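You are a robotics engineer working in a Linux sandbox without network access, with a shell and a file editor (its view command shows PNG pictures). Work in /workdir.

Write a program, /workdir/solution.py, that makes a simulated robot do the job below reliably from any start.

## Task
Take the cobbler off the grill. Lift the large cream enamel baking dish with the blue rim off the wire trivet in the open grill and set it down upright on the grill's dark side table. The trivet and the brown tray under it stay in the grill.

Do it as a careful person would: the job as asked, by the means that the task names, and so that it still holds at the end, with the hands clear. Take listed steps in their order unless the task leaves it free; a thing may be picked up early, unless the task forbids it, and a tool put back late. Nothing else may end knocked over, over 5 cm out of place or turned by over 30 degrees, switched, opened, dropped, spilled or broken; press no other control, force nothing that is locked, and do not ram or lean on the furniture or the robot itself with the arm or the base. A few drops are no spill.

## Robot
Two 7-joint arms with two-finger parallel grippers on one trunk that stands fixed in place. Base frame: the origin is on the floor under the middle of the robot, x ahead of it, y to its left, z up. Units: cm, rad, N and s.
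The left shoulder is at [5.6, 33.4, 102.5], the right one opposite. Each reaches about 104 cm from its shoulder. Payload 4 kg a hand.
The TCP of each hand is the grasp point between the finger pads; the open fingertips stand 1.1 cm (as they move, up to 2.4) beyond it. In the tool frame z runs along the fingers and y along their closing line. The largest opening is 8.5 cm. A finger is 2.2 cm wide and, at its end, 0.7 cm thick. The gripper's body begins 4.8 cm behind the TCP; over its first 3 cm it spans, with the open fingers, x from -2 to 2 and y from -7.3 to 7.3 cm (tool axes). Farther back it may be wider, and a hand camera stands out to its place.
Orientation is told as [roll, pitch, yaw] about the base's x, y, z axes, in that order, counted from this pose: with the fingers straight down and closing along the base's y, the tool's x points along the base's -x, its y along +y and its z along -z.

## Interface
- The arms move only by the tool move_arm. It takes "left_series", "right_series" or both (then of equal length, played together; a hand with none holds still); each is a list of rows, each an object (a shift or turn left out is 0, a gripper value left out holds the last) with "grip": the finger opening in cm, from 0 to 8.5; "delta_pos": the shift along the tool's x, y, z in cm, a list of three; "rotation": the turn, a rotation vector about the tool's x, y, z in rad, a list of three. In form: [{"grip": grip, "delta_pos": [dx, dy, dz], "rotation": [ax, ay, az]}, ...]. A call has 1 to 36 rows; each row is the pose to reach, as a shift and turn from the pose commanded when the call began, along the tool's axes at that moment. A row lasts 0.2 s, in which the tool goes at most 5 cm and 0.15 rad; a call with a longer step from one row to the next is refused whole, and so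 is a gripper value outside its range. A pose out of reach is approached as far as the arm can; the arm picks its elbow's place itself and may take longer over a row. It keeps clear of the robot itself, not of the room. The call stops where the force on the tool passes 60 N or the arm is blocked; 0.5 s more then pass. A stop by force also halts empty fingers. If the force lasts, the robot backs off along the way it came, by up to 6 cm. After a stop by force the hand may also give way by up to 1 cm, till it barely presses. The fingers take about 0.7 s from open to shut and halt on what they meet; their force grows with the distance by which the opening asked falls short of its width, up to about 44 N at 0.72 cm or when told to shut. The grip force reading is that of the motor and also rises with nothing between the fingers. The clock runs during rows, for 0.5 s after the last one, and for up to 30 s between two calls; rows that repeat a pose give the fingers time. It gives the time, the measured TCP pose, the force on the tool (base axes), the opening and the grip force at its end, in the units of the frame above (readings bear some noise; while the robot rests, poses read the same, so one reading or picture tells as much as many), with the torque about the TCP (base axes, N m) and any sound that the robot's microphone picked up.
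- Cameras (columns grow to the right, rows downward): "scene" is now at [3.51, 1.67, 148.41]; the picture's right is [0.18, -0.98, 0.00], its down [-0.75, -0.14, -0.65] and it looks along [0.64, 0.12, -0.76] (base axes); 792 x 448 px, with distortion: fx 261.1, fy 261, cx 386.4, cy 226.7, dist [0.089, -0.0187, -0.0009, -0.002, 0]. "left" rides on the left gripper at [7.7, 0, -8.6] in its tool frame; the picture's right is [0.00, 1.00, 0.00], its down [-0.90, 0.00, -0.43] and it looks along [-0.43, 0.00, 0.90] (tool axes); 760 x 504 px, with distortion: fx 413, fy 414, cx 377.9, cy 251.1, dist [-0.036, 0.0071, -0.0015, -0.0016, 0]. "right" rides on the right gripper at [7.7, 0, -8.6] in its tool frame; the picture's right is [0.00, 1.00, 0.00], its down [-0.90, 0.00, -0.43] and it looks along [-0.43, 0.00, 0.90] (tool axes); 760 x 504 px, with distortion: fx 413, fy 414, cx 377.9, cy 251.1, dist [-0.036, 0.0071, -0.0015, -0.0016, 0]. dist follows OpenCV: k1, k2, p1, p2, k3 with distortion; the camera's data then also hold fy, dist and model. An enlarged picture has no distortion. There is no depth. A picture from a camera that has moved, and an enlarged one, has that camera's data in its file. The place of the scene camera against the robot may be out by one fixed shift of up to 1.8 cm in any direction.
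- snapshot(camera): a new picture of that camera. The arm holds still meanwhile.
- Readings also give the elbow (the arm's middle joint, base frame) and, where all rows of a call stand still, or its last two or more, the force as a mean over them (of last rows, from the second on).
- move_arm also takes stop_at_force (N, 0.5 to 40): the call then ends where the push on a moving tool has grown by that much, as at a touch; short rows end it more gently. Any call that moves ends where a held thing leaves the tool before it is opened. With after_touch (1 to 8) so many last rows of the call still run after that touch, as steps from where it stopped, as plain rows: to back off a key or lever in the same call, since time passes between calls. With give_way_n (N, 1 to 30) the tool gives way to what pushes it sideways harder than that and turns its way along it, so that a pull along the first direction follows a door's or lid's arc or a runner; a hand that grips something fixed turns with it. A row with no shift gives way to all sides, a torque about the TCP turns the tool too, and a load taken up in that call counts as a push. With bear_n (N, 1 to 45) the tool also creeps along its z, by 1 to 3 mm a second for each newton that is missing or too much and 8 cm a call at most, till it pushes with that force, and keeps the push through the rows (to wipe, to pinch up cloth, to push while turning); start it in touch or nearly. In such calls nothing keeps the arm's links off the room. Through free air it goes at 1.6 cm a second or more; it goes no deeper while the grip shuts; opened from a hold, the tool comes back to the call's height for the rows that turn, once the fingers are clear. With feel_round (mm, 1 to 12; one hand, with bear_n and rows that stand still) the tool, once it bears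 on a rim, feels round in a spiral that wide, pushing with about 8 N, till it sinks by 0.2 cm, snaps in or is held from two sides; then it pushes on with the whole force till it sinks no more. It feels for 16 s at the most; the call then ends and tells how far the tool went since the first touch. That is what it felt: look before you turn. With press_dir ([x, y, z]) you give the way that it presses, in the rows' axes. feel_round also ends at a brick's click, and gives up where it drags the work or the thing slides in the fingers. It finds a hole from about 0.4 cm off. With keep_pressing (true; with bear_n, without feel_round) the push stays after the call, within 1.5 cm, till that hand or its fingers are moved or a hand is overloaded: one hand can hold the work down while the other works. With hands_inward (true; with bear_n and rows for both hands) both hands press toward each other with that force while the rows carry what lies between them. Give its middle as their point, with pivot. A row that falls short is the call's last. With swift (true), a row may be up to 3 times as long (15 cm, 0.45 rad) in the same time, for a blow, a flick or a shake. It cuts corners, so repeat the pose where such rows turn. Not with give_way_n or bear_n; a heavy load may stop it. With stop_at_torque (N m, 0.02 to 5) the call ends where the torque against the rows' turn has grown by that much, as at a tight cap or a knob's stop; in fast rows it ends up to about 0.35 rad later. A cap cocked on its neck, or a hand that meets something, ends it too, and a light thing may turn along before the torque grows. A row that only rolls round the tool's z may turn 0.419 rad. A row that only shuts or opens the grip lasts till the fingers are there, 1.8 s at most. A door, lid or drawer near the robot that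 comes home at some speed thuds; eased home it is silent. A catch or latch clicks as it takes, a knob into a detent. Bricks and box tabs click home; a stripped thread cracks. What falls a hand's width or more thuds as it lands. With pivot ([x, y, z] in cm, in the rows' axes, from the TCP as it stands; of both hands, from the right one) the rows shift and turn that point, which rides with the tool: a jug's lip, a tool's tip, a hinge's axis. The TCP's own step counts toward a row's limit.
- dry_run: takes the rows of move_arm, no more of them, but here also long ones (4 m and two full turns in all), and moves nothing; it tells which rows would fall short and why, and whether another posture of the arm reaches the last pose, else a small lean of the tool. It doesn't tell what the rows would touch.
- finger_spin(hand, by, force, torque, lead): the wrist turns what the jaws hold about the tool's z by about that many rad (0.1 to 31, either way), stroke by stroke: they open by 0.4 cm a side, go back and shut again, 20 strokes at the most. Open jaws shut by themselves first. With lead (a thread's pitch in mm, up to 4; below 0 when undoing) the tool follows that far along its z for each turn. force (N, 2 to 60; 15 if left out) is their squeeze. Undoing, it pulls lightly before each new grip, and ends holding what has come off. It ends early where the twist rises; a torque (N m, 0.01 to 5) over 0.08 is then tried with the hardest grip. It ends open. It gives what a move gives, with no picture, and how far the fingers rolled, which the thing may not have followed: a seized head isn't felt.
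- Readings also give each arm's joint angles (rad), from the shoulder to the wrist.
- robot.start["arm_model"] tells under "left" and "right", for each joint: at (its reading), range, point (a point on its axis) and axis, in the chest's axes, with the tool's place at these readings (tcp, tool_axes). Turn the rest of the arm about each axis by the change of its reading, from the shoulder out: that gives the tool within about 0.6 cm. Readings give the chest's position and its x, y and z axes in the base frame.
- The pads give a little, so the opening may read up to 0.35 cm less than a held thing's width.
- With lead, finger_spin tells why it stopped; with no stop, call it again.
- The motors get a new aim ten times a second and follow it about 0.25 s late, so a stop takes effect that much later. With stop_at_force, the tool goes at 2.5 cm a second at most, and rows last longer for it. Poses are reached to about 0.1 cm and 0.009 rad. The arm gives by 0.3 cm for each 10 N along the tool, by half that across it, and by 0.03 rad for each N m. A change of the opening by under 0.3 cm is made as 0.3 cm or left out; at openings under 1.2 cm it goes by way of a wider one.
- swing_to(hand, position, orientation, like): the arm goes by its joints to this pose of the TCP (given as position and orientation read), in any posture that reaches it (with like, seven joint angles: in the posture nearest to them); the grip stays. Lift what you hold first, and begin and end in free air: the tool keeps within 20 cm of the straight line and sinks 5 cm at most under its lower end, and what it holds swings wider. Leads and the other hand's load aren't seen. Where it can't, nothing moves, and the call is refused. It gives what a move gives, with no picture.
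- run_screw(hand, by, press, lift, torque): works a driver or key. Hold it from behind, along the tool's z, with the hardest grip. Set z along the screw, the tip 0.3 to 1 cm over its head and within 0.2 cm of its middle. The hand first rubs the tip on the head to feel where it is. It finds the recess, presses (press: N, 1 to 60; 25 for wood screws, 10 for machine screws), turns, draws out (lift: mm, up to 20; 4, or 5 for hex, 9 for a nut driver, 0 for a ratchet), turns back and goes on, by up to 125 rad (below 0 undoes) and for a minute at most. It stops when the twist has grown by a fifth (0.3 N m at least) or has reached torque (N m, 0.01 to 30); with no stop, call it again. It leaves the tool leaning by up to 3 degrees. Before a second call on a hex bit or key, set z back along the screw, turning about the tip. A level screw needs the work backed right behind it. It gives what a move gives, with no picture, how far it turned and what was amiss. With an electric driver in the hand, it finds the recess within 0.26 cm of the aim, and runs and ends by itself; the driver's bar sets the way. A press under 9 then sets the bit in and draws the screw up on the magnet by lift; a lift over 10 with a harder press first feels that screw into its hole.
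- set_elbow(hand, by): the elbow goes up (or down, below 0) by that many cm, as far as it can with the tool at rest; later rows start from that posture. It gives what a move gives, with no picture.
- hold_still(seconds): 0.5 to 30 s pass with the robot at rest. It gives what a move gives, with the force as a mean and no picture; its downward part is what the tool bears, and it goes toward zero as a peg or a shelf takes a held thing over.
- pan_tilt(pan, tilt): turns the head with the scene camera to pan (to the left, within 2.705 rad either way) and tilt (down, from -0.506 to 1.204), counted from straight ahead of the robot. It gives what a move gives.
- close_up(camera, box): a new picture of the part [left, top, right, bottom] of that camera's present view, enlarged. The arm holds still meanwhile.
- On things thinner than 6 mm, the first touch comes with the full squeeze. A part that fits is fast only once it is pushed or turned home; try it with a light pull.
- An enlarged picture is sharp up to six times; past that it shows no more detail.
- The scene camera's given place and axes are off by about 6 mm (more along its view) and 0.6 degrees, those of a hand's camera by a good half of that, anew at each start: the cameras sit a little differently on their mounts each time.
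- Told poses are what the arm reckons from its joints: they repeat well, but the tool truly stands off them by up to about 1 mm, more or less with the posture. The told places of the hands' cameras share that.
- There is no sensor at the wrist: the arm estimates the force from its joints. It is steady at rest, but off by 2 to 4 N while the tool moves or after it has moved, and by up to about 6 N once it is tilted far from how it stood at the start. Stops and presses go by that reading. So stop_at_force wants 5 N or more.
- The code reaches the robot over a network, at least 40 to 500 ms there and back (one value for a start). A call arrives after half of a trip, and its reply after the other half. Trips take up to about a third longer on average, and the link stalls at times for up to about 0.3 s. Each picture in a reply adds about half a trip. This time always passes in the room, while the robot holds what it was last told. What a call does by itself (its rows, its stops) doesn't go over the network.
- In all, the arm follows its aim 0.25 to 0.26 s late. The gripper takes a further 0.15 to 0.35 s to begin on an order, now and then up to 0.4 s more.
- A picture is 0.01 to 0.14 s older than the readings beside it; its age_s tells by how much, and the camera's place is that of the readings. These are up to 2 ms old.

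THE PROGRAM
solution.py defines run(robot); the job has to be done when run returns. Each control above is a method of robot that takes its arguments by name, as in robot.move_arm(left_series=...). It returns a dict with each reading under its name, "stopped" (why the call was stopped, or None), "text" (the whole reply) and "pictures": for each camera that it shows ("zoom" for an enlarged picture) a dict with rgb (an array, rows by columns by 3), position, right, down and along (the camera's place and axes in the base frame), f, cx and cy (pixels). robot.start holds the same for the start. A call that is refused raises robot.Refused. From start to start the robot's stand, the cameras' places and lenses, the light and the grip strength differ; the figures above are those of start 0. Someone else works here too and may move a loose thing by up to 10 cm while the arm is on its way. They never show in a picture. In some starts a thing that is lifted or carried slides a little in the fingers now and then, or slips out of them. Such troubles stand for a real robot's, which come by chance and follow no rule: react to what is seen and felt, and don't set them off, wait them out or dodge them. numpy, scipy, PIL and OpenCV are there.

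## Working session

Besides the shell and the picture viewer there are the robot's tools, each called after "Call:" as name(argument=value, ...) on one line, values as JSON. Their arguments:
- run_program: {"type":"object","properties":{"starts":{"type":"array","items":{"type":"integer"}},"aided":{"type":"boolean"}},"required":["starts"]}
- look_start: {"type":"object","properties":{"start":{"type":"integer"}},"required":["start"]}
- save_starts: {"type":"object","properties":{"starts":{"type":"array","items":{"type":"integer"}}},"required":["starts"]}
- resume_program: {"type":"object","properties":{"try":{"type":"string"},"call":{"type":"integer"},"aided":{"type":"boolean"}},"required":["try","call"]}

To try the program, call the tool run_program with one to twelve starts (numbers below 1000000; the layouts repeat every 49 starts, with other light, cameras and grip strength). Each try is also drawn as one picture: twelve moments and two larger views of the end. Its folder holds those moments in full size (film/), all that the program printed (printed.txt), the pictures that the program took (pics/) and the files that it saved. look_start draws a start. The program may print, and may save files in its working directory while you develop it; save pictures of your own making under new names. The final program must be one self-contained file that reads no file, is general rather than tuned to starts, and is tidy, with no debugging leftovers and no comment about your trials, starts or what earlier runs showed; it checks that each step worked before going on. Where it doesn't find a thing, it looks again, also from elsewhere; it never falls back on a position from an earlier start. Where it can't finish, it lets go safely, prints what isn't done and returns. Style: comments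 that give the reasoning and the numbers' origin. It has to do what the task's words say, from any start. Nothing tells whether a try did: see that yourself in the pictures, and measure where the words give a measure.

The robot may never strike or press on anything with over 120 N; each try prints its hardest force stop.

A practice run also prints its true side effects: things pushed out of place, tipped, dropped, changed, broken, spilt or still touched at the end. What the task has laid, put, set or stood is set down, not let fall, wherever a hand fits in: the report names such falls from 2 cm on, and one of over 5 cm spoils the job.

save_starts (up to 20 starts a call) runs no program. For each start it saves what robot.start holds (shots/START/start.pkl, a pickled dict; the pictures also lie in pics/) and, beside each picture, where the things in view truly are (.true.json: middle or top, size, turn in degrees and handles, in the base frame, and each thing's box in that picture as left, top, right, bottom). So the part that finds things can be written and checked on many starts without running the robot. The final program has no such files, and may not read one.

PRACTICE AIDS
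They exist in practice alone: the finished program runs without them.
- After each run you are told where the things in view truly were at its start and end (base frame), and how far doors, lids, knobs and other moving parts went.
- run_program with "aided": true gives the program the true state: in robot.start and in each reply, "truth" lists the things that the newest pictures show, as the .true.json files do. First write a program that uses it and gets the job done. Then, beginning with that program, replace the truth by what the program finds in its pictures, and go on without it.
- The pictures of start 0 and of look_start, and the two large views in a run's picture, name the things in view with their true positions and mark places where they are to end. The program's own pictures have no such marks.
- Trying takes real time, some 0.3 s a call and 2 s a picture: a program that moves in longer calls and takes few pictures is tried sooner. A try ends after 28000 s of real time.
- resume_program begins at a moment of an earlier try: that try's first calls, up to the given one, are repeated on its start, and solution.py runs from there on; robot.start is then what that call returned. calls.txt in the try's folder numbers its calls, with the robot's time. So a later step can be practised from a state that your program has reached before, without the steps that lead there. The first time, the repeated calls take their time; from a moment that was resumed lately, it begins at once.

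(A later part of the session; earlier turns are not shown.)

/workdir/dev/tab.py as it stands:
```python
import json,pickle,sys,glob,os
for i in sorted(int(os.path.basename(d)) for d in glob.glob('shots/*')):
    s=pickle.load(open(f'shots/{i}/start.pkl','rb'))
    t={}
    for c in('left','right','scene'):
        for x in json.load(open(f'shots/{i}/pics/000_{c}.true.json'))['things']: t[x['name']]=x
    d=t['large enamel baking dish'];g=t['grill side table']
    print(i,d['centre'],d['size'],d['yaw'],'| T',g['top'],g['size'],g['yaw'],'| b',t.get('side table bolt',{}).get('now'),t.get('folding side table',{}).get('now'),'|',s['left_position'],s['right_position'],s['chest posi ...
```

```bash
cd /workdir; python3 dev/tab.py | tail -29; python3 - <<'E'
import json,glob
names={}
for f in glob.glob('shots/*/pics/*.true.json'):
    for x in json.load(open(f))['things']: names.setdefault(x['name'],(f,x))
for k,v in names.items(): print(v)
E
```

```text
20 [70.5, 22.8, 96.1] [36.5, 18.4, 7.0] -90.0 | T [70.0, -36.0, 88.5] [28.0, 34.0] -90.0 | b -0.0 0.2 | [33.61, 54.51, 117.8] [39.8, -23.11, 116.16] 102.47 [-0.244, 0.801] 7
21 [65.5, 27.8, 96.1] [36.5, 18.4, 7.0] -90.0 | T [65.0, -31.0, 88.5] [28.0, 34.0] -90.0 | b -0.0 None | [32.08, 56.33, 117.37] [35.2, -13.16, 115.32] 102.49 [-0.089, 0.703] 6
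22 [70.5, 32.8, 96.1] [36.5, 18.4, 7.0] -90.0 | T [70.0, -26.0, 88.5] [28.0, 34.0] -90.0 | b -0.0 0.2 | [30.23, 58.21, 117.95] [42.75, -17.0, 110.39] 102.48 [0.127, 0.663] 7
23 [70.5, 27.8, 96.1] [36.5, 18.4, 7.0] -90.0 | T [70.0, -31.0, 88.5] [28.0, 34.0] -90.0 | b -0.0 None | [32.06, 56.33, 118.43] [34.11, -15.83, 118.45] 102.49 [-0.075, 0.88] 6
24 [70.5, 22.8, 96.1] [36.5, 18.4, 7.0] -90.0 | T [70.0, -36.0, 88.5] [28.0, 34.0] -90.0 | b -0.0 None | [33.66, 54.48, 118.44] [33.35, -17.35, 120.3] 102.47 [-0.066, 0.733] 6
25 [65.5, 27.8, 96.1] [36.5, 18.4, 7.0] -90.0 | T [65.0, -31.0, 88.5] [28.0, 34.0] -90.0 | b -0.0 None | [31.83, 56.42, 112.26] [35.42, -12.7, 117.56] 102.49 [-0.026, 0.897] 7
26 [70.5, 32.8, 96.1] [36.5, 18.4, 7.0] -90.0 | T [70.0, -26.0, 88.5] [28.0, 34.0] -90.0 | b -0.0 None | [30.1, 58.21, 116.77] [36.32, -9.75, 117.38] 102.48 [-0.051, 0.871] 6
27 [70.5, 27.8, 96.1] [36.5, 18.4, 7.0] -90.0 | T [70.0, -31.0, 88.5] [28.0, 34.0] -90.0 | b -0.0 0.2 | [31.86, 56.44, 114.1] [42.71, -17.18, 110.43] 102.48 [0.063, 0.733] 8
28 [65.5, 27.8, 96.1] [36.5, 18.4, 7.0] -90.0 | T [65.0, -31.0, 88.5] [28.0, 34.0] -90.0 | b -0.0 None | [32.05, 56.33, 116.59] [34.32, -15.44, 119.29] 102.47 [-0.042, 0.93] 6
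29 [70.5, 32.8, 96.1] [36.5, 18.4, 7.0] -90.0 | T [70.0, -26.0, 88.5] [28.0, 34.0] -90.0 | b -0.0 0.2 | [30.35, 58.16, 118.12] [43.4, -15.08, 111.89] 102.48 [-0.003, 0.817] 7
30 [70.5, 27.8, 96.1] [36.5, 18.4, 7.0] -90.0 | T [70.0, -31.0, 88.5] [28.0, 34.0] -90.0 | b -0.0 0.2 | [32.1, 56.31, 115.32] [41.03, -20.86, 113.5] 102.48 [-0.131, 0.803] 7
31 [65.5, 27.8, 96.1] [36.5, 18.4, 7.0] -90.0 | T [65.0, -31.0, 88.5] [28.0, 34.0] -90.0 | b -0.0 0.2 | [31.8, 56.39, 111.92] [40.07, -22.55, 114.02] 102.46 [0.234, 0.932] 8
32 [70.5, 32.8, 96.1] [36.5, 18.4, 7.0] -90.0 | T [70.0, -26.0, 88.5] [28.0, 34.0] -90.0 | b -0.0 0.2 | [30.43, 58.12, 119.55] [42.62, -17.25, 114.42] 102.47 [0.145, 0.723] 7
33 [70.5, 27.8, 96.1] [36.5, 18.4, 7.0] -90.0 | T [70.0, -31.0, 88.5] [28.0, 34.0] -90.0 | b -0.0 None | [32.03, 56.36, 116.53] [33.69, -16.66, 117.29] 102.48 [0.073, 0.833] 6
34 [65.5, 27.8, 96.1] [36.5, 18.4, 7.0] -90.0 | T [65.0, -31.0, 88.5] [28.0, 34.0] -90.0 | b -0.0 None | [32.1, 56.3, 115.1] [33.42, -17.22, 119.64] 102.48 [0.11, 0.707] 7
35 [70.5, 32.8, 96.1] [36.5, 18.4, 7.0] -90.0 | T [70.0, -26.0, 88.5] [28.0, 34.0] -90.0 | b -0.0 None | [29.99, 58.2, 111.25] [34.59, -14.67, 120.48] 102.48 [0.255, 0.656] 5
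36 [70.5, 27.8, 96.1] [36.5, 18.4, 7.0] -90.0 | T [70.0, -31.0, 88.5] [28.0, 34.0] -90.0 | b -0.0 0.2 | [31.65, 56.41, 110.55] [39.89, -22.8, 116.74] 102.48 [0.166, 0.777] 7
37 [65.5, 27.8, 96.1] [36.5, 18.4, 7.0] -90.0 | T [65.0, -31.0, 88.5] [28.0, 34.0] -90.0 | b -0.0 0.2 | [32.1, 56.37, 119.84] [40.07, -22.62, 115.84] 102.49 [0.005, 0.705] 7
38 [70.5, 32.8, 96.1] [36.5, 18.4, 7.0] -90.0 | T [70.0, -26.0, 88.5] [28.0, 34.0] -90.0 | b -0.0 0.2 | [29.88, 58.22, 110.62] [43.04, -16.26, 111.01] 102.49 [0.236, 0.712] 7
39 [70.5, 27.8, 96.1] [36.5, 18.4, 7.0] -90.0 | T [70.0, -31.0, 88.5] [28.0, 34.0] -90.0 | b -0.0 None | [31.91, 56.42, 116.24] [34.94, -13.93, 117.48] 102.49 [0.045, 0.895] 6
40 [65.5, 27.8, 96.1] [36.5, 18.4, 7.0] -90.0 | T [65.0, -31.0, 88.5] [28.0, 34.0] -90.0 | b -0.0 None | [32.13, 56.3, 115.05] [34.47, -14.93, 117.1] 102.47 [0.031, 0.775] 7
41 [70.5, 32.8, 96.1] [36.5, 18.4, 7.0] -90.0 | T [70.0, -26.0, 88.5] [28.0, 34.0] -90.0 | b -0.0 None | [30.1, 58.25, 115.46] [36.32, -9.82, 118.6] 102.49 [0.232, 0.576] 6
42 [70.5, 27.8, 96.1] [36.5, 18.4, 7.0] -90.0 | T [70.0, -31.0, 88.5] [28.0, 34.0] -90.0 | b -0.0 0.2 | [31.53, 56.38, 112.86] [40.38, -21.92, 114.43] 102.46 [0.138, 0.73] 7
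43 [70.5, 32.8, 96.1] [36.5, 18.4, 7.0] -90.0 | T [70.0, -26.0, 88.5] [28.0, 34.0] -90.0 | b -0.0 0.2 | [30.16, 58.22, 111.76] [43.85, -13.62, 112.36] 102.5 [0.009, 0.796] 7
44 [70.5, 27.8, 96.1] [36.5, 18.4, 7.0] -90.0 | T [70.0, -31.0, 88.5] [28.0, 34.0] -90.0 | b -0.0 None | [31.62, 56.5, 111.19] [34.96, -13.93, 117.17] 102.49 [-0.077, 0.663] 6
45 [70.5, 27.8, 96.1] [36.5, 18.4, 7.0] -90.0 | T [70.0, -31.0, 88.5] [28.0, 34.0] -90.0 | b -0.0 None | [31.72, 56.46, 108.08] [34.42, -15.15, 120.7] 102.47 [-0.021, 0.696] 7
46 [70.5, 27.8, 96.1] [36.5, 18.4, 7.0] -90.0 | T [70.0, -31.0, 88.5] [28.0, 34.0] -90.0 | b -0.0 0.2 | [32.03, 56.42, 118.1] [43.05, -16.19, 114.84] 102.48 [-0.08, 0.909] 7
47 [70.5, 27.8, 96.1] [36.5, 18.4, 7.0] -90.0 | T [70.0, -31.0, 88.5] [28.0, 34.0] -90.0 | b -0.0 None | [32.08, 56.36, 119.31] [34.36, -15.43, 119.07] 102.48 [-0.038, 0.548] 6
48 [70.5, 27.8, 96.1] [36.5, 18.4, 7.0] -90.0 | T [70.0, -31.0, 88.5] [28.0, 34.0] -90.0 | b -0.0 0.2 | [43.34, 15.27, 108.09] [41.64, -19.55, 113.26] 102.48 [-0.096, 0.689] 9
('shots/3/pics/000_scene.true.json', {'name': 'large enamel baking dish', 'centre': [70.5, 32.8, 96.1], 'size': [36.5, 18.4, 7.0], 'yaw': -90.0, 'tilt': 0, 'foot_top_z': [92.5, 99.6], 'handles': [[70.5, 50.4, 98.9], [70.5, 15.2, 98.9]], 'box': [179, 158, 338, 225]})
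('shots/3/pics/000_scene.true.json', {'name': 'grill side table', 'top': [70.0, -26.0, 88.5], 'size': [28.0, 34.0], 'yaw': -90.0})
('shots/3/pics/000_scene.true.json', {'name': 'igniter button', 'centre': [45.0, 65.0, 81.2], 'handles': [[44.2, 65.0, 81.2]], 'moves': 'slides', 'axis': [1.0, 0.0, 0.0], 'now': -0.0, 'shut_open': [0.0, 0.6], 'box': [84, 307, 102, 319]})
('shots/3/pics/000_scene.true.json', {'name': 'main burner knob', 'centre': [43.7, -4.4, 84.8], 'handles': [[42.9, -4.4, 84.8]], 'moves': 'turns', 'axis': [-1.0, 0.0, 0.0], 'pivot': [45.7, -4.4, 84.8], 'now': 0.0, 'shut_open': [0.0, 160.0], 'box': [401, 301, 430, 333]})
('shots/3/pics/000_scene.true.json', {'name': 'side table bolt', 'centre': [49.6, -19.1, 83.2], 'handles': [[46.4, -20.9, 82.2]], 'moves': 'slides', 'axis': [0.0, 1.0, 0.0], 'now': -0.0, 'shut_open': [0.0, 8.6], 'box': [469, 293, 496, 324]})
('shots/3/pics/000_scene.true.json', {'name': 'middle burner knob', 'centre': [43.3, 2.1, 79.5], 'handles': [[42.5, 2.1, 79.5]], 'moves': 'turns', 'axis': [-1.0, 0.0, 0.0], 'pivot': [45.3, 2.1, 79.5], 'now': 0.0, 'shut_open': [0.0, 160.0], 'box': [373, 316, 397, 345]})
('shots/42/pics/000_scene.true.json', {'name': 'folding side table', 'centre': [70.2, -31.1, 86.4], 'handles': [[70.0, -47.0, 86.3]], 'moves': 'turns', 'axis': [1.0, 0.0, 0.0], 'pivot': [70.0, -22.1, 86.2], 'now': 0.2, 'shut_open': [88.0, 0.0], 'box': [475, 191, 661, 344]})
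('shots/17/pics/000_scene.true.json', {'name': 'cast-iron grate', 'centre': [65.5, 8.6, 88.2], 'size': [38.0, 45.6, 1.5], 'yaw': -90.0, 'tilt': 0, 'foot_top_z': [87.4, 88.9], 'box': [295, 191, 446, 299]})
('shots/48/pics/000_scene.true.json', {'name': 'roasting trivet', 'centre': [70.5, 27.8, 90.9], 'size': [37.5, 22.9, 3.2], 'yaw': -90.0, 'tilt': 0, 'foot_top_z': [89.3, 92.5], 'box': [150, 209, 328, 289]})
('shots/48/pics/000_scene.true.json', {'name': 'heat-shield tray', 'centre': [70.5, 27.8, 89.6], 'size': [42.0, 27.0, 1.4], 'yaw': -90.0, 'tilt': 0, 'foot_top_z': [88.9, 90.3], 'box': [134, 209, 338, 299]})
```

```bash
cd /workdir; cat > dev/kin.py <<'E'
import numpy as np, pickle
from scipy.spatial.transform import Rotation as Rot
from scipy.optimize import least_squares
S=pickle.load(open('/workdir/shots/0/start.pkl','rb'))
def fk(hand,q,S=S,pts=False):
    m=S['arm_model'][hand]
    R=np.eye(3);t=np.zeros(3);P=[]
    for a,p,ax,qi in zip(m['at'],m['point'],m['axis'],q):
        p=np.array(p);ax=np.array(ax);ax=ax/np.linalg.norm(ax)
        P.append(R@p+t)
        Ri=Rot.from_rotvec(ax*(qi-a)).as_matrix()
        t=R@(p-Ri@p)+t;R=R@Ri
    c=np.array(S['chest position'])
    tcp=R@np.array(m['tcp'])+t+c
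    Rt=R@np.array(m['tool_axes']).T
    if pts: return tcp,Rt,np.array(P)+c
    return tcp,Rt
if __name__=='__main__':
    for h in('left','right'):
        p,R,P=fk(h,S[h+'_joint angles'],pts=True)
        print(p,R,P,np.linalg.norm(P[3]-P[1]),np.linalg.norm(P[5]-P[3]),np.linalg.norm(p-P[5]))
        for q4 in (0.035,0.3,0.5,0.7):
            q=list(S[h+'_joint angles']);q[3]=q4
            p,R,P=fk(h,q,pts=True);print(q4,np.linalg.norm(P[5]-P[1]))
E
python3 dev/kin.py
cat > solution.py <<'E'
import numpy as np
def run(robot):
    r=robot.pan_tilt(pan=0.4,tilt=0.62)
    print(r['text']); print(r.keys(), r['pictures'].keys())
    r=robot.snapshot(camera='scene')
    p=r['pictures']['scene']
    print(r['text'])
    cx,cy=p['cx'],p['cy']
    r=robot.close_up(camera='scene',box=[int(cx-80),int(cy-50),int(cx+80),int(cy+50)])
    print(r['text']); print({k:(v if k!='rgb' else v.shape) for k,v in r['pictures']['zoom'].items()})
    r=robot.close_up(camera='scene',box=[int(cx-180),int(cy-100),int(cx+180),int(cy+100)])
    r=robot.move_arm(right_series=[{'delta_pos':[0,-3*i,0]} for i in range(1,13)])
    print(r['text']); print(r.keys(), r['pictures'].keys())
    r=robot.pan_tilt(pan=-0.3,tilt=0.7)
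    r=robot.close_up(camera='scene',box=[int(cx-120),int(cy-70),int(cx+120),int(cy+70)])
    r=robot.dry_run(right_series=[{'delta_pos':[-30*i,0,0]} for i in range(1,4)])
    print(r['text']); print({k:v for k,v in r.items() if k not in('text','pictures')})
    r=robot.dry_run(right_series=[{'delta_pos':[-3*i,0,0]} for i in range(1,4)])
    print(r['text']); print({k:v for k,v in r.items() if k not in('text','pictures')})
E
```

```text
[ 30.15824885  58.15368558 110.64216843] [[-9.99999900e-01  7.33248152e-04  2.67657008e-04]
 [ 7.33160810e-04  9.99999681e-01 -6.24974721e-04]
 [-2.68015224e-04 -6.24978344e-04 -9.99999869e-01]] [[  6.01        33.01        89.63      ]
 [  5.60989562  33.36988398 102.47      ]
 [  6.32089219  35.1431336  123.42851306]
 [  7.98201572  36.05653058 144.39705556]
 [ 22.8122373   50.58673861 142.54045042]
 [ 30.13234775  58.18684358 141.60216083]
 [ 30.15013112  58.16972547 124.85216409]] 42.07995973868774 31.435638996366276 30.96002099428783
0.035 73.50025063847195
0.3 72.69990880333566
0.5 71.26896853290154
0.7 69.14296994066413
[ 42.95820371 -16.79853056 113.17409315] [[-9.99998553e-01  2.38414234e-03  1.46838860e-04]
 [ 2.38366816e-03  9.99998908e-01  5.20713221e-04]
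 [-1.47357354e-04  5.20262433e-04 -1.00000058e+00]] [[  6.01       -32.99        89.63      ]
 [  5.9997786  -33.52999585 102.47      ]
 [ 11.43719015 -34.28238431 122.7879297 ]
 [ 16.55561593 -33.85431731 143.20585996]
 [ 33.96142569 -22.39823766 143.84470703]
 [ 42.96910858 -16.83061876 144.12411498]
 [ 42.96322654 -16.80030447 127.38409567]] 42.08255188188327 31.43759053229321 30.950040383809245
0.035 73.50006770546884
0.3 72.66162319373171
0.5 71.20239037803478
0.7 69.0488386876912
```

Call:
run_program(starts=[0], aided=true)

```text
start 0: the program ran to its end; ended at 7 s after 9 calls; force stops 0; side effects: none; picture: runs/004_start0/film.png
truly, at the start (base frame, cm): large enamel baking dish middle [75.5, 32.8, 96.1], turned -90.0 degrees; grill side table top [75.0, -26.0, 88.5], turned -90.0 degrees; main burner knob middle [48.6, -4.4, 84.8], turned to 0.0 degrees (shut 0.0, open 160.0); side table bolt middle [54.6, -19.1, 83.2], slid to -0.0 (shut 0.0, open 8.6); igniter button middle [50.0, 65.0, 81.2], slid to -0.0 (shut 0.0, open 0.6); middle burner knob middle [48.3, 2.1, 79.5], turned to 0.0 degrees (shut 0.0, open 160.0); folding side table middle [75.2, -26.1, 86.4], turned to 0.2 degrees (shut 88.0, open 0.0)
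truly, at the end (base frame, cm): large enamel baking dish middle [75.5, 32.8, 96.1], turned -90.0 degrees; grill side table top [75.0, -26.0, 88.5], turned -90.0 degrees; igniter button middle [50.0, 65.0, 81.2], slid to -0.0 (shut 0.0, open 0.6)
truly, parts that move: main burner knob turns from 0 (shut) to 160 (open) degrees: 0 at the start, 0 to 0 on the way, 0 at the end; side table bolt slides from 0 (shut) to 86 (open) mm: -0 at the start, -0 to -0 on the way, -0 at the end; igniter button slides from 0 (shut) to 6 (open) mm: -0 at the start, -0 to -0 on the way, -0 at the end; middle burner knob turns from 0 (shut) to 160 (open) degrees: 0 at the start, 0 to 0 on the way, 0 at the end; folding side table turns from 88 (shut) to 0 (open) degrees: 0.2 at the start, 0.2 to 0.2 on the way, 0.2 at the end
ce: 0.0
left_joint angles: [-0.848, 0.086, -0.042, 1.574, 0.003, 1.482, -2.335]
left_elbow: [8.01, 36.01, 144.39]
right_position: [42.82, -52.81, 113.16]
right_orientation: [0.005, -0.003, -0.002]
right_ft_force: [-0.9, 0.3, -0.7]
right_ft_torque: [-0.32, -0.16, -0.04]
right_gripper_width: 8.51
right_grasp_force: 0.1
right_joint angles: [-1.26, 0.611, -1.499, 1.267, 0.62, 1.773, 3.063]
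right_elbow: [12.1, -55.8, 137.28]
right joints allow a turn about the tool's z of: [6.283, -0.175]
chest position: [0.01, 0.01, 102.47]
chest axes: [[1.0, 0.0, 0.0], [0.0, 1.0, 0.0], [0.0, 0.0, 1.0]]
head pan, tilt: [0.4, 0.621]
dict_keys(['stopped', 'text', 'time', 'left_position', 'left_orientation', 'left_ft_force', 'left_ft_torque', 'left_gripper_width', 'left_grasp_force', 'left_joint angles', 'left_elbow', 'right_position', 'right_orientation', 'right_ft_force', 'right_ft_torque', 'right_gripper_width', 'right_grasp_force', 'right_joint angles', 'right_elbow', "right joints allow a turn about the tool's z of", 'chest position', 'chest axes', 'head pan, tilt', 'truth', 'pictures']) dict_keys([])
right hand would fall short: row 1, 2, 3 (row 1: joint 6, 7 at its end (1 is at the shoulder); short by 15.1 cm and 0.0 rad; no clear posture reaches the last pose from here)
{'stopped': None, 'right hand would fall short': 'row 1, 2, 3 (row 1: joint 6, 7 at its end (1 is at the shoulder); short by 15.1 cm and 0.0 rad; no clear posture reaches the last pose from here)', 'truth': [{'name': 'large enamel baking dish', 'centre': [75.5, 32.8, 96.1], 'size': [36.5, 18.4, 7.0], 'yaw': -90.0, 'tilt': 0, 'foot_top_z': [92.5, 99.6], 'handles': [[75.5, 50.4, 98.9], [75.5, 15.2, 98.9]]}, {'name': 'grill side table', 'top': [75.0, -26.0, 88.5], 'size': [28.0, 34.0], 'yaw': -90.0}, {'name': 'igniter button', 'centre': [50.0, 65.0, 81.2], 'handles': [[49.2, 65.0, 81.2]], 'moves': 'slides', 'axis': [1.0, 0.0, 0.0], 'now': -0.0, 'shut_open': [0.0, 0.6]}]}
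every row is in reach
{'stopped': None, 'every row is in reach': '', 'truth': [{'name': 'large enamel baking dish', 'centre': [75.5, 32.8, 96.1], 'size': [36.5, 18.4, 7.0], 'yaw': -90.0, 'tilt': 0, 'foot_top_z': [92.5, 99.6], 'handles': [[75.5, 50.4, 98.9], [75.5, 15.2, 98.9]]}, {'name': 'grill side table', 'top': [75.0, -26.0, 88.5], 'size': [28.0, 34.0], 'yaw': -90.0}, {'name': 'igniter button', 'centre': [50.0, 65.0, 81.2], 'handles': [[49.2, 65.0, 81.2]], 'moves': 'slides', 'axis': [1.0, 0.0, 0.0], 'now': -0.0, 'shut_open': [0.0, 0.6]}]}
```

```bash
cd /workdir; ls -R runs/004_start0; cat runs/004_start0/calls.txt; head -c 3500 runs/004_start0/printed.txt | tail -c 2200
```

```text
runs/004_start0:
calls.txt
film
film.png
pics
printed.txt
solution.py

runs/004_start0/film:
00_0s.png
01_0s.png
02_1s.png
03_1s.png
04_1s.png
05_1s.png
06_7s.png
07_7s.png
08_7s.png
09_7s.png
10_7s.png
11_7s.png

runs/004_start0/pics:
000_left.json
000_left.png
000_right.json
000_right.png
000_scene.json
000_scene.png
002_scene.json
002_scene.png
003_zoom.json
003_zoom.png
004_zoom.json
004_zoom.png
008_zoom.json
008_zoom.png
1 1.3 s pan_tilt
2 1.4 s snapshot
3 1.6 s close_up
4 1.9 s close_up
5 5.2 s move_arm
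6 6.8 s pan_tilt
7 6.9 s close_up
8 7.2 s dry_run
9 7.3 s dry_run
    ]), 'down': array([-0.536 , -0.2267, -0.8132]), 'along': array([ 0.7489,  0.3168, -0.582 ]), 'f': 1170.3, 'cx': 396.9, 'cy': 226.6, 'age_s': 0.095, 'rgb': (447, 792, 3)}
time: 5.2
left_position: [30.14, 58.14, 110.64]
left_orientation: [0.0, 0.0, 0.0]
left_ft_force: [1.1, -0.5, -0.1]
left_ft_torque: [0.03, 0.13, 0.0]
left_gripper_width: 8.51
left_grasp_force: 0.0
left_joint angles: [-0.848, 0.086, -0.042, 1.574, 0.003, 1.482, -2.335]
left_elbow: [8.01, 36.01, 144.39]
right_position: [42.82, -52.81, 113.16]
right_orientation: [0.005, -0.003, -0.002]
right_ft_force: [-0.9, 0.3, -0.7]
right_ft_torque: [-0.32, -0.16, -0.04]
right_gripper_width: 8.51
right_grasp_force: 0.1
right_joint angles: [-1.26, 0.611, -1.499, 1.267, 0.62, 1.773, 3.063]
right_elbow: [12.1, -55.8, 137.28]
right joints allow a turn about the tool's z of: [6.283, -0.175]
chest position: [0.01, 0.01, 102.47]
chest axes: [[1.0, 0.0, 0.0], [0.0, 1.0, 0.0], [0.0, 0.0, 1.0]]
head pan, tilt: [0.4, 0.621]
dict_keys(['stopped', 'text', 'time', 'left_position', 'left_orientation', 'left_ft_force', 'left_ft_torque', 'left_gripper_width', 'left_grasp_force', 'left_joint angles', 'left_elbow', 'right_position', 'right_orientation', 'right_ft_force', 'right_ft_torque', 'right_gripper_width', 'right_grasp_force', 'right_joint angles', 'right_elbow', "right joints allow a turn about the tool's z of", 'chest position', 'chest axes', 'head pan, tilt', 'truth', 'pictures']) dict_keys([])
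right hand would fall short: row 1, 2, 3 (row 1: joint 6, 7 at its end (1 is at the shoulder); short by 15.1 cm and 0.0 rad; no clear posture reaches the last pose from here)
{'stopped': None, 'right hand would fall short': 'row 1, 2, 3 (row 1: joint 6, 7 at its end (1 is at the shoulder); short by 15.1 cm and 0.0 rad; no clear posture reaches the last pose from here)', 'truth': [{'name': 'large enamel baking dish', 'centre': [75.5, 32.8, 96.1], 'size': [36.5, 18.4, 7.0], 'yaw': -90.0, 'tilt': 0, 'foot_top_z': [92.5, 99.6], 'handles': [[75.5, 50.4, 98.9], [75.5, 15.2, 98.9]]}, {'name': 'grill side table', 'top': [75.0, -26.0, 88.5], 'size': [28.0, 34.0], 'yaw': -90.0}, {'name': 'igniter button', 'centre': [50.0, 65.0, 81.2], 'ha
```

View /workdir/runs/004_start0/film.png

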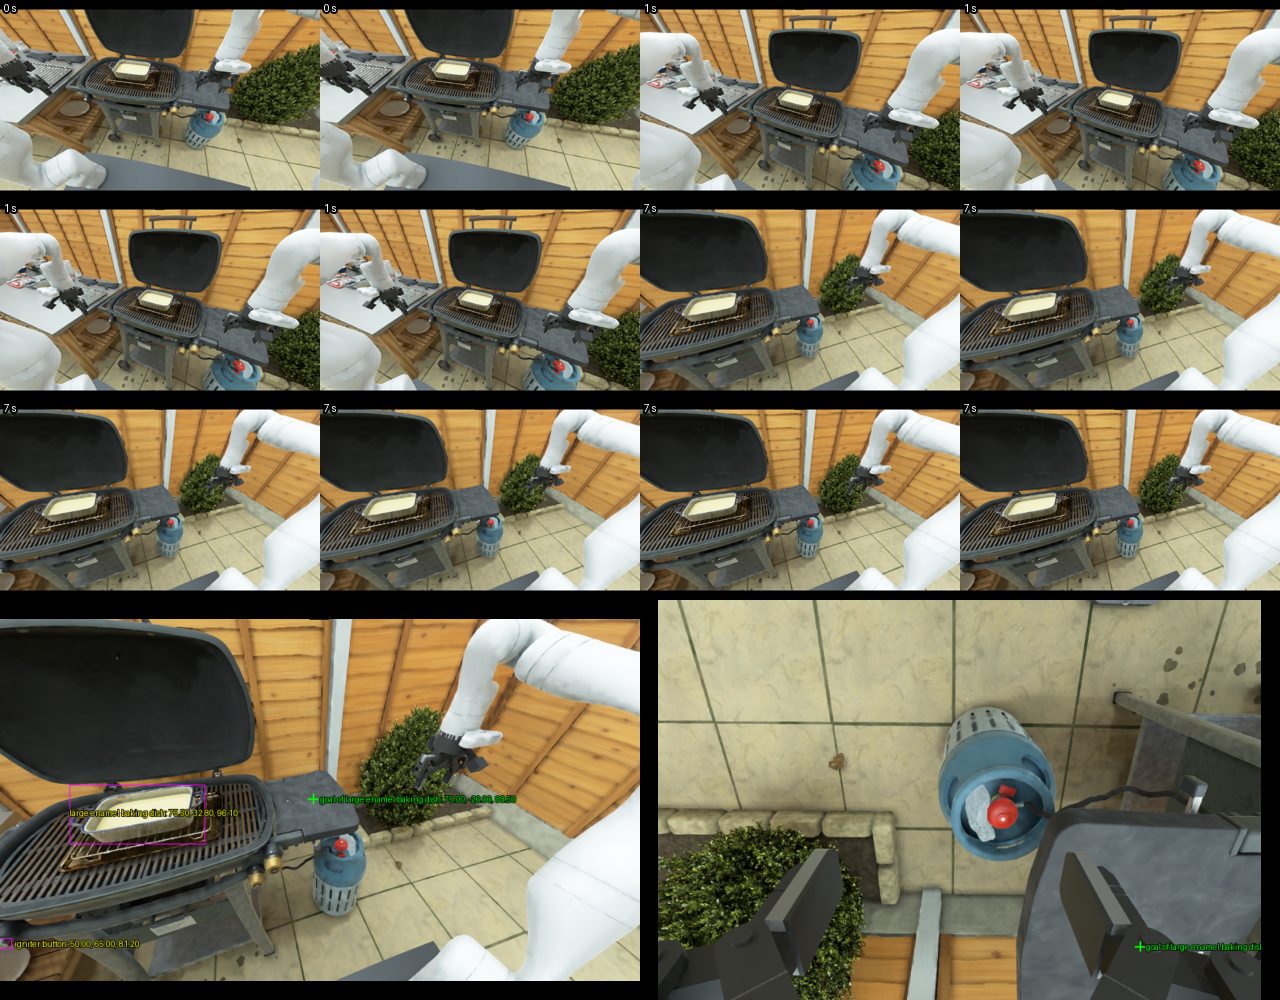

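View /workdir/runs/004_start0/pics/003_zoom.png

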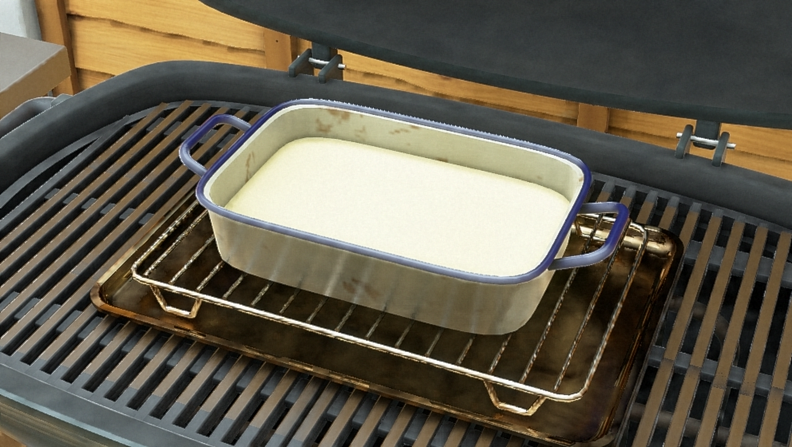

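View /workdir/runs/004_start0/pics/008_zoom.png

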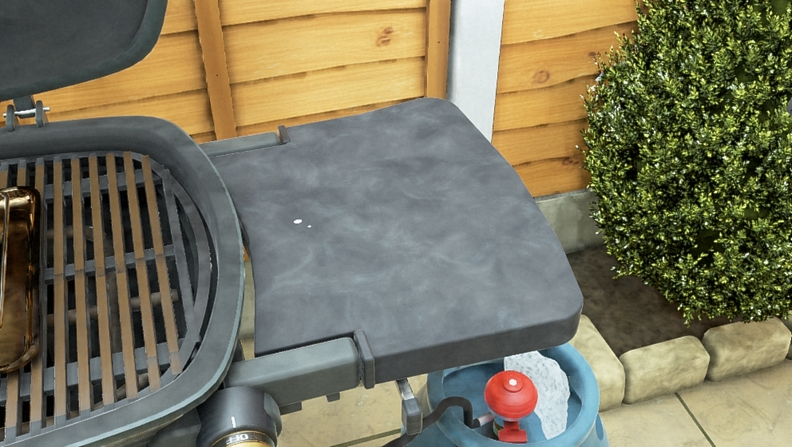

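```bash
cd /workdir; cat runs/004_start0/pics/00[238]*.json
```

```text
{"position": [4.27, 4.17, 150.89], "right": [0.3896, -0.921, 0.0], "down": [-0.536, -0.2267, -0.8132], "along": [0.7489, 0.3168, -0.582], "f": 261.1, "cx": 386.4, "cy": 226.7, "fy": 261.0, "dist": [0.089, -0.0187, -0.0009, -0.002, 0], "model": "radial", "age_s": 0.076}{"position": [4.27, 4.17, 150.89], "right": [0.3896, -0.921, 0.0], "down": [-0.536, -0.2267, -0.8132], "along": [0.7489, 0.3168, -0.582], "f": 1170.3, "cx": 396.9, "cy": 226.6, "age_s": 0.095}{"position": [4.26, -3.06, 150.06], "right": [-0.2964, -0.9551, 0.0], "down": [-0.6149, 0.1908, -0.7652], "along": [0.7308, -0.2268, -0.6438], "f": 838.8, "cx": 396.1, "cy": 225.5, "age_s": 0.065}
```

```bash
cd /workdir; cat > dev/cam.py <<'E'
import numpy as np, cv2, json
def load(path):
    p=json.load(open(path.replace('.png','.json')))
    p={k:(np.array(v,float) if isinstance(v,list) else v) for k,v in p.items()}
    p['rgb']=cv2.imread(path)[:,:,::-1].copy()
    return p
def project(p,P):
    d=np.asarray(P,float)-p['position']
    z=d@p['along'];x=d@p['right']/z;y=d@p['down']/z
    if p.get('dist') is not None:
        k1,k2,p1,p2,k3=p['dist'];r=x*x+y*y;g=1+r*(k1+r*(k2+r*k3))
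        x,y=x*g+2*p1*x*y+p2*(r+2*x*x),y*g+p1*(r+2*y*y)+2*p2*x*y
    return np.stack([p['f']*x+p['cx'],p.get('fy',p['f'])*y+p['cy']],-1)
def ray(p,uv):
    uv=np.asarray(uv,float).reshape(-1,1,2)
    K=np.array([[p['f'],0,p['cx']],[0,p.get('fy',p['f']),p['cy']],[0,0,1]])
    n=cv2.undistortPoints(uv,K,np.array(p.get('dist',np.zeros(5)),float)).reshape(-1,2)
    return n[:,:1]*p['right']+n[:,1:]*p['down']+p['along']
def onz(p,uv,z):
    d=ray(p,uv);return p['position']+d*((z-p['position'][2])/d[:,2:])
def rect(p,z,x0,x1,y0,y1,s=20,grid=5):
    X,Y=np.meshgrid(np.arange(x1,x0,-1/s),np.arange(y1,y0,-1/s),indexing='ij')
    uv=project(p,np.stack([X,Y,np.full_like(X,z)],-1)).astype(np.float32)
    im=cv2.remap(p['rgb'][:,:,::-1].copy(),uv[...,0],uv[...,1],cv2.INTER_CUBIC)
    if grid:
        for x in range(int(np.ceil(x0/grid))*grid,int(x1)+1,grid):
            r=int((x1-x)*s);im[r:r+1,::4]=(0,0,255);cv2.putText(im,str(x),(0,r),0,.4,(0,255,255))
        for y in range(int(np.ceil(y0/grid))*grid,int(y1)+1,grid):
            c=int((y1-y)*s);im[::4,c:c+1]=(0,0,255);cv2.putText(im,str(y),(c,10),0,.4,(0,255,255))
    return im
E
python3 - <<'E'
import sys;sys.path.insert(0,'dev')
from cam import *
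a=rect(load('runs/004_start0/pics/003_zoom.png'),99.3,62,90,8,58,20)
b=rect(load('runs/004_start0/pics/008_zoom.png'),88.5,48,102,-50,0,20)
cv2.imwrite('dev/a.png',np.vstack([a,b]))
E
```

```text
(no output)
```

View /workdir/dev/a.png

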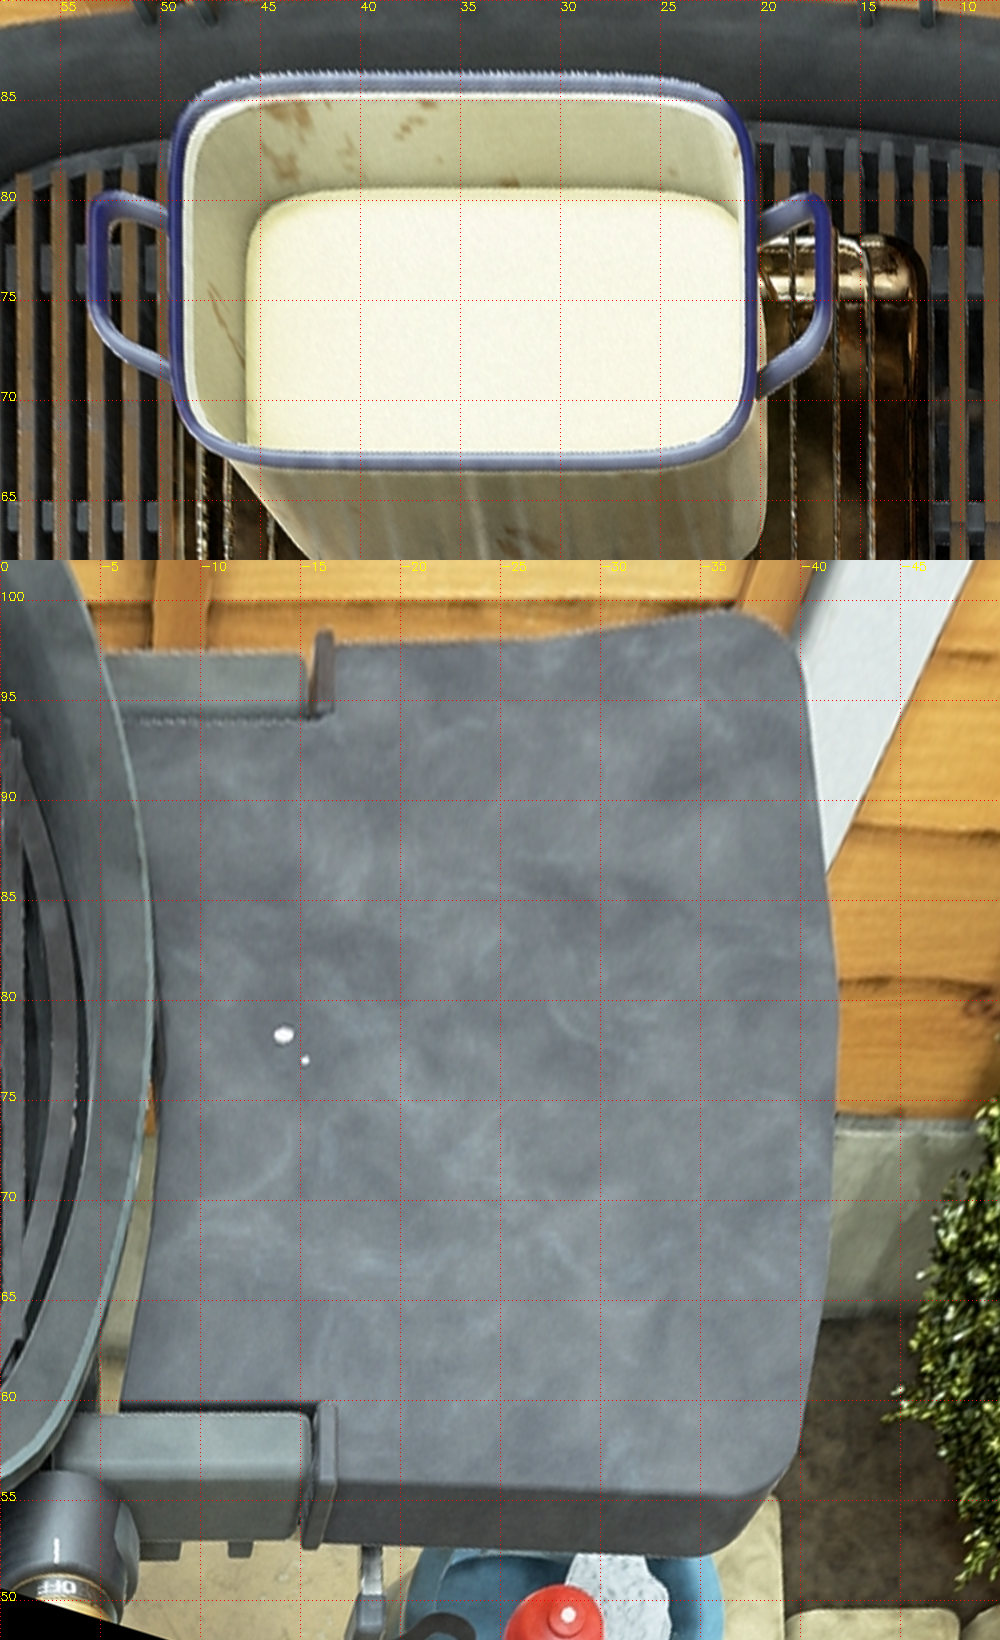

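```bash
cd /workdir; python3 - <<'E'
import pickle,numpy as np
L=[];R=[]
for i in range(49):
    s=pickle.load(open(f'shots/{i}/start.pkl','rb'))
    L.append(s['left_joint angles']);R.append(s['right_joint angles'])
    if i in(1,2,4,41,48): print(i,L[-1],R[-1],s['left_orientation'],s['right_orientation'])
print(np.min(L,0),np.max(L,0));print(np.min(R,0),np.max(R,0))
import sys;sys.path.insert(0,'dev')
from kin import *
def gR(side,phi,psi):
    phi,psi=np.radians([phi,psi])
    out=np.array([0,side*np.cos(phi),np.sin(phi)]);f=np.array([1.,0,0])
    z=np.sin(psi)*f-np.cos(psi)*out;x=np.cos(psi)*f+np.sin(psi)*out
    return np.column_stack([x,np.cross(z,x),z])
def ik(h,p,R,q0):
    lim=np.array(S['arm_model'][h]['range'])
    def f(q):
        a,b=fk(h,q);return np.r_[a-p,30*Rot.from_matrix(b.T@R).as_rotvec(),0.5*q[2]]
    r=least_squares(f,q0,bounds=(lim[:,0],lim[:,1]));return r.x,np.linalg.norm(r.fun[:6])
for h,side in(('left',1),('right',-1)):
  for psi in(35,45):
    print(h,psi)
    q=np.array([0,.5,0,1.5,0,.5,0.])
    for c in([78,38,99],[75.5,32.8,99],[70,15,102],[65,0,102],[70,-15,102],[70,-36,95],[75,-26,95]):
        p=np.array(c)+[0,side*17.6,0]
        q,e=ik(h,p,gR(side,45,psi),q);print(c,q.round(2),round(e,2),fk(h,q,pts=True)[2][3].round())
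E
```

```text
1 [-0.075, 0.087, 0.672, 1.389, -0.056, 1.682, -2.403] [0.513, 0.042, -0.017, 1.286, 0.0, 1.812, 2.609] [0.0, 0.0, 0.0] [0.0, -0.002, 0.0]
2 [-0.611, 0.084, 0.14, 1.403, -0.012, 1.655, -2.391] [0.527, -0.01, 0.033, 1.388, 0.0, 1.765, 2.648] [0.0, 0.0, -0.002] [0.0, 0.0, 0.0]
4 [-0.646, 0.089, 0.105, 1.653, -0.009, 1.4, -2.388] [-0.695, 0.372, -1.421, 1.48, 0.367, 1.6, 2.438] [0.0, 0.002, -0.002] [0.0, -0.002, -0.002]
41 [-0.948, 0.089, -0.154, 1.421, 0.014, 1.634, -2.346] [0.639, 0.175, -0.014, 1.216, 0.002, 1.751, 2.489] [0.002, 0.0, 0.0] [0.0, 0.0, 0.0]
48 [-0.058, 0.318, -0.696, 1.443, 0.202, 1.454, 2.503] [-0.309, 0.251, -0.887, 1.386, 0.195, 1.592, 2.583] [0.0, 0.0, 0.0] [0.0, -0.001, 0.0]
[-1.049  0.073 -0.696  1.274 -0.058  1.4   -2.454] [-0.058  0.318  0.672  1.655  0.202  1.778  2.503]
[-0.695 -0.351 -1.421  1.216 -0.003  1.517  2.424] [2.295 0.379 1.576 1.48  0.374 1.812 2.648]
left 35
[78, 38, 99] [-0.64  1.07 -0.    0.69 -0.97  1.35  0.6 ] 0.0 [ 35.  56. 123.]
[75.5, 32.8, 99] [-0.6   0.91  0.    1.03 -1.02  1.22  0.73] 0.0 [ 33.  52. 128.]
[70, 15, 102] [-0.36  0.59 -0.    1.58 -1.19  0.93  0.85] 0.0 [ 28.  42. 137.]
[65, 0, 102] [-0.06  0.43 -0.    1.86 -1.44  0.67  0.94] 0.0 [ 24.  35. 141.]
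[70, -15, 102] [ 0.26  0.56 -0.    1.63 -1.42  0.43  0.68] 0.0 [ 28.  28. 138.]
[70, -36, 95] [ 0.63  0.83  0.    1.34 -1.41  0.14  0.46] 0.0 [ 32.  15. 131.]
[75, -26, 95] [ 0.43  0.82  0.    1.37 -1.47  0.29  0.63] 0.0 [ 34.  21. 131.]
left 45
[78, 38, 99] [-0.65  0.95 -0.    1.04 -1.17  1.12  0.85] 0.0 [ 33.  54. 127.]
[75.5, 32.8, 99] [-0.61  0.83 -0.    1.29 -1.25  1.03  0.98] 0.0 [ 31.  51. 131.]
[70, 15, 102] [-0.35  0.54 -0.    1.77 -1.52  0.79  1.17] 0.0 [ 26.  41. 139.]
[65, 0, 102] [-0.    0.4  -0.    2.02 -1.96  0.57  1.41] 0.0 [ 22.  34. 141.]
[70, -15, 102] [ 0.34  0.53 -0.    1.78 -2.26  0.31  1.47] 0.0 [ 26.  26. 139.]
[70, -36, 95] [ 0.82  0.84  0.2   1.44 -3.05  0.17  1.94] 0.01 [ 28.  11. 130.]
[75, -26, 95] [ 0.5   0.81  0.    1.5  -2.7   0.23  1.81] 0.0 [ 33.  19. 132.]
right 35
[78, 38, 99] [ 0.58  0.97 -0.    0.9  -0.5   0.37 -0.46] 0.0 [ 35. -14. 126.]
[75.5, 32.8, 99] [ 0.53  0.85 -0.    1.17 -0.85  0.29 -0.07] 0.0 [ 34. -18. 130.]
[70, 15, 102] [ 0.26  0.56  0.    1.63 -1.42  0.43  0.68] 0.0 [ 28. -28. 138.]
[65, 0, 102] [-0.06  0.43  0.    1.86 -1.44  0.67  0.94] 0.0 [ 24. -35. 141.]
[70, -15, 102] [-0.36  0.59  0.    1.58 -1.19  0.93  0.85] 0.0 [ 28. -42. 137.]
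[70, -36, 95] [-0.7   0.9   0.    1.2  -1.05  1.21  0.92] 0.0 [ 31. -55. 129.]
[75, -26, 95] [-0.51  0.87 -0.    1.27 -1.13  1.05  0.88] 0.0 [ 34. -49. 130.]
right 45
[78, 38, 99] [ 0.65  0.94  0.    1.04  0.24  0.11 -1.21] 0.0 [ 34. -13. 127.]
[75.5, 32.8, 99] [ 0.6   0.83 -0.    1.29  0.46 -0.03 -1.4 ] 0.0 [ 32. -16. 131.]
[70, 15, 102] [ 0.34  0.53  0.    1.77  0.89 -0.31 -1.68] 0.0 [ 26. -26. 139.]
[65, 0, 102] [-0.01  0.4   0.    2.02  1.19 -0.57 -1.74] 0.0 [ 22. -34. 141.]
[70, -15, 102] [-0.35  0.54  0.    1.77  1.62 -0.79 -1.98] 0.0 [ 26. -41. 139.]
[70, -36, 95] [-0.71  0.84  0.    1.43  1.86 -1.07 -1.97] 0.0 [ 29. -54. 131.]
[75, -26, 95] [-0.51  0.81  0.    1.49  1.73 -0.91 -1.97] 0.0 [ 32. -48. 131.]
```

```bash
cd /workdir; cat > dev/lib0.py <<'E'
import numpy as np
from scipy.spatial.transform import Rotation as Rot
R0=np.diag([-1.,1,-1])
SIDE={'left':1,'right':-1}
def gR(side,phi,psi,yaw=0):
    phi,psi=np.radians([phi,psi])
    out=np.array([0,side*np.cos(phi),np.sin(phi)]);f=np.array([1.,0,0])
    z=np.sin(psi)*f-np.cos(psi)*out;x=np.cos(psi)*f+np.sin(psi)*out
    return Rot.from_euler('z',yaw).as_matrix()@np.column_stack([x,np.cross(z,x),z])
class B:
    def __init__(s,robot):
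        s.robot=robot;s.r=robot.start;s.cmd={h:s.meas(h) for h in SIDE}
    def meas(s,h):
        return np.array(s.r[h+'_position']),Rot.from_euler('xyz',s.r[h+'_orientation']).as_matrix()@R0
    def log(s,tag):
        print('==',tag,s.r['time'],'stopped',s.r['stopped'],[l for l in s.r['text'].split('\n') if not l.startswith(('left','right','chest','head','time','truth'))])
        for h in SIDE:
            p,R=s.meas(h)
            print('  ',h,p,'err',(p-s.cmd[h][0]).round(2),Rot.from_matrix(R@s.cmd[h][1].T).as_rotvec().round(3),'F',s.r[h+'_ft_force'],s.r[h+'_ft_torque'],'w',s.r[h+'_gripper_width'],s.r[h+'_grasp_force'],'q',np.round(s.r[h+'_joint angles'],2))
        for t in s.r.get('truth',[]):
            if 'dish' in t['name']: print('   dish',t['centre'],t['yaw'],t['tilt'])
    def swing(s,h,p,R,like=None):
        o=Rot.from_matrix(R@R0).as_euler('xyz')
        s.r=s.robot.swing_to(hand=h,position=[float(v) for v in p],orientation=[float(v) for v in o],**({'like':like} if like else {}))
        s.cmd[h]=(np.array(p,float),R);s.log('swing')
    def move(s,goals,grip=None,step=3.,turn=.12,n=1,tag='move',**kw):
        rel={}
        for h,(p,R) in goals.items():
            p0,Ra=s.cmd[h]
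            p=p0 if p is None else np.array(p,float);R=Ra if R is None else R
            rel[h]=(Ra.T@(p-p0),Rot.from_matrix(Ra.T@R).as_rotvec(),p,R)
            n=max(n,int(np.ceil(np.linalg.norm(rel[h][0])/step)),int(np.ceil(np.linalg.norm(rel[h][1])/turn)))
        for h,(d,w,p,R) in rel.items():
            kw[h+'_series']=[dict(delta_pos=list(map(float,d*i/n)),rotation=list(map(float,w*i/n)),**({} if grip is None else {'grip':grip})) for i in range(1,n+1)]
        s.r=s.robot.move_arm(**kw)
        for h in rel: s.cmd[h]=rel[h][2:]
        s.log(tag)
        if s.r['stopped']:
            for h in rel: s.cmd[h]=s.meas(h)
    def shift(s,d,**kw):
        s.move({h:(s.cmd[h][0]+d,None) for h in SIDE},**kw)
    def snap(s,c):
        return s.robot.snapshot(camera=c)['pictures'][c]
def thing(r,n):
    return [t for t in r['truth'] if t['name']==n][0]
E
cat dev/lib0.py > solution.py; cat >> solution.py <<'E'
def run(robot):
    b=B(robot)
    d=thing(robot.start,'large enamel baking dish');T=np.array(thing(robot.start,'grill side table')['top'])
    c=np.array(d['centre'])
    G={h:gR(SIDE[h],45,32) for h in SIDE}
    H={h:np.array([c[0],c[1]+SIDE[h]*17.6,98.9]) for h in SIDE}
    b.swing('right',T+[-14,-12,32],gR(-1,70,20),like=[-.6,.6,0,1.5,-.6,1.2,.9])
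    b.snap('right')
    b.move({'right':(T+[-14,12,32],gR(-1,90,20))})
    b.snap('right')
    b.move({'right':(T+[-14,12,18],gR(-1,45,32))})
    b.snap('right')
    b.swing('left',H['left']-24*G['left'][:,2]+[0,0,3],G['left'],like=[-.7,.8,0,1.2,-1,1.2,.7])
    b.move({'right':(H['right']-24*G['right'][:,2]+[0,0,3],G['right'])})
    b.snap('left');b.snap('right')
    for back in (14,6):
        b.move({h:(H[h]-back*G[h][:,2],None) for h in SIDE})
        b.snap('left');b.snap('right')
    b.move({h:(None,None) for h in SIDE},grip=3.0)
    b.snap('left');b.snap('right')
    b.move({h:(H[h]-3*G[h][:,2],None) for h in SIDE})
    b.snap('left');b.snap('right')
    b.snap('scene')
E
```

```text
(no output)
```

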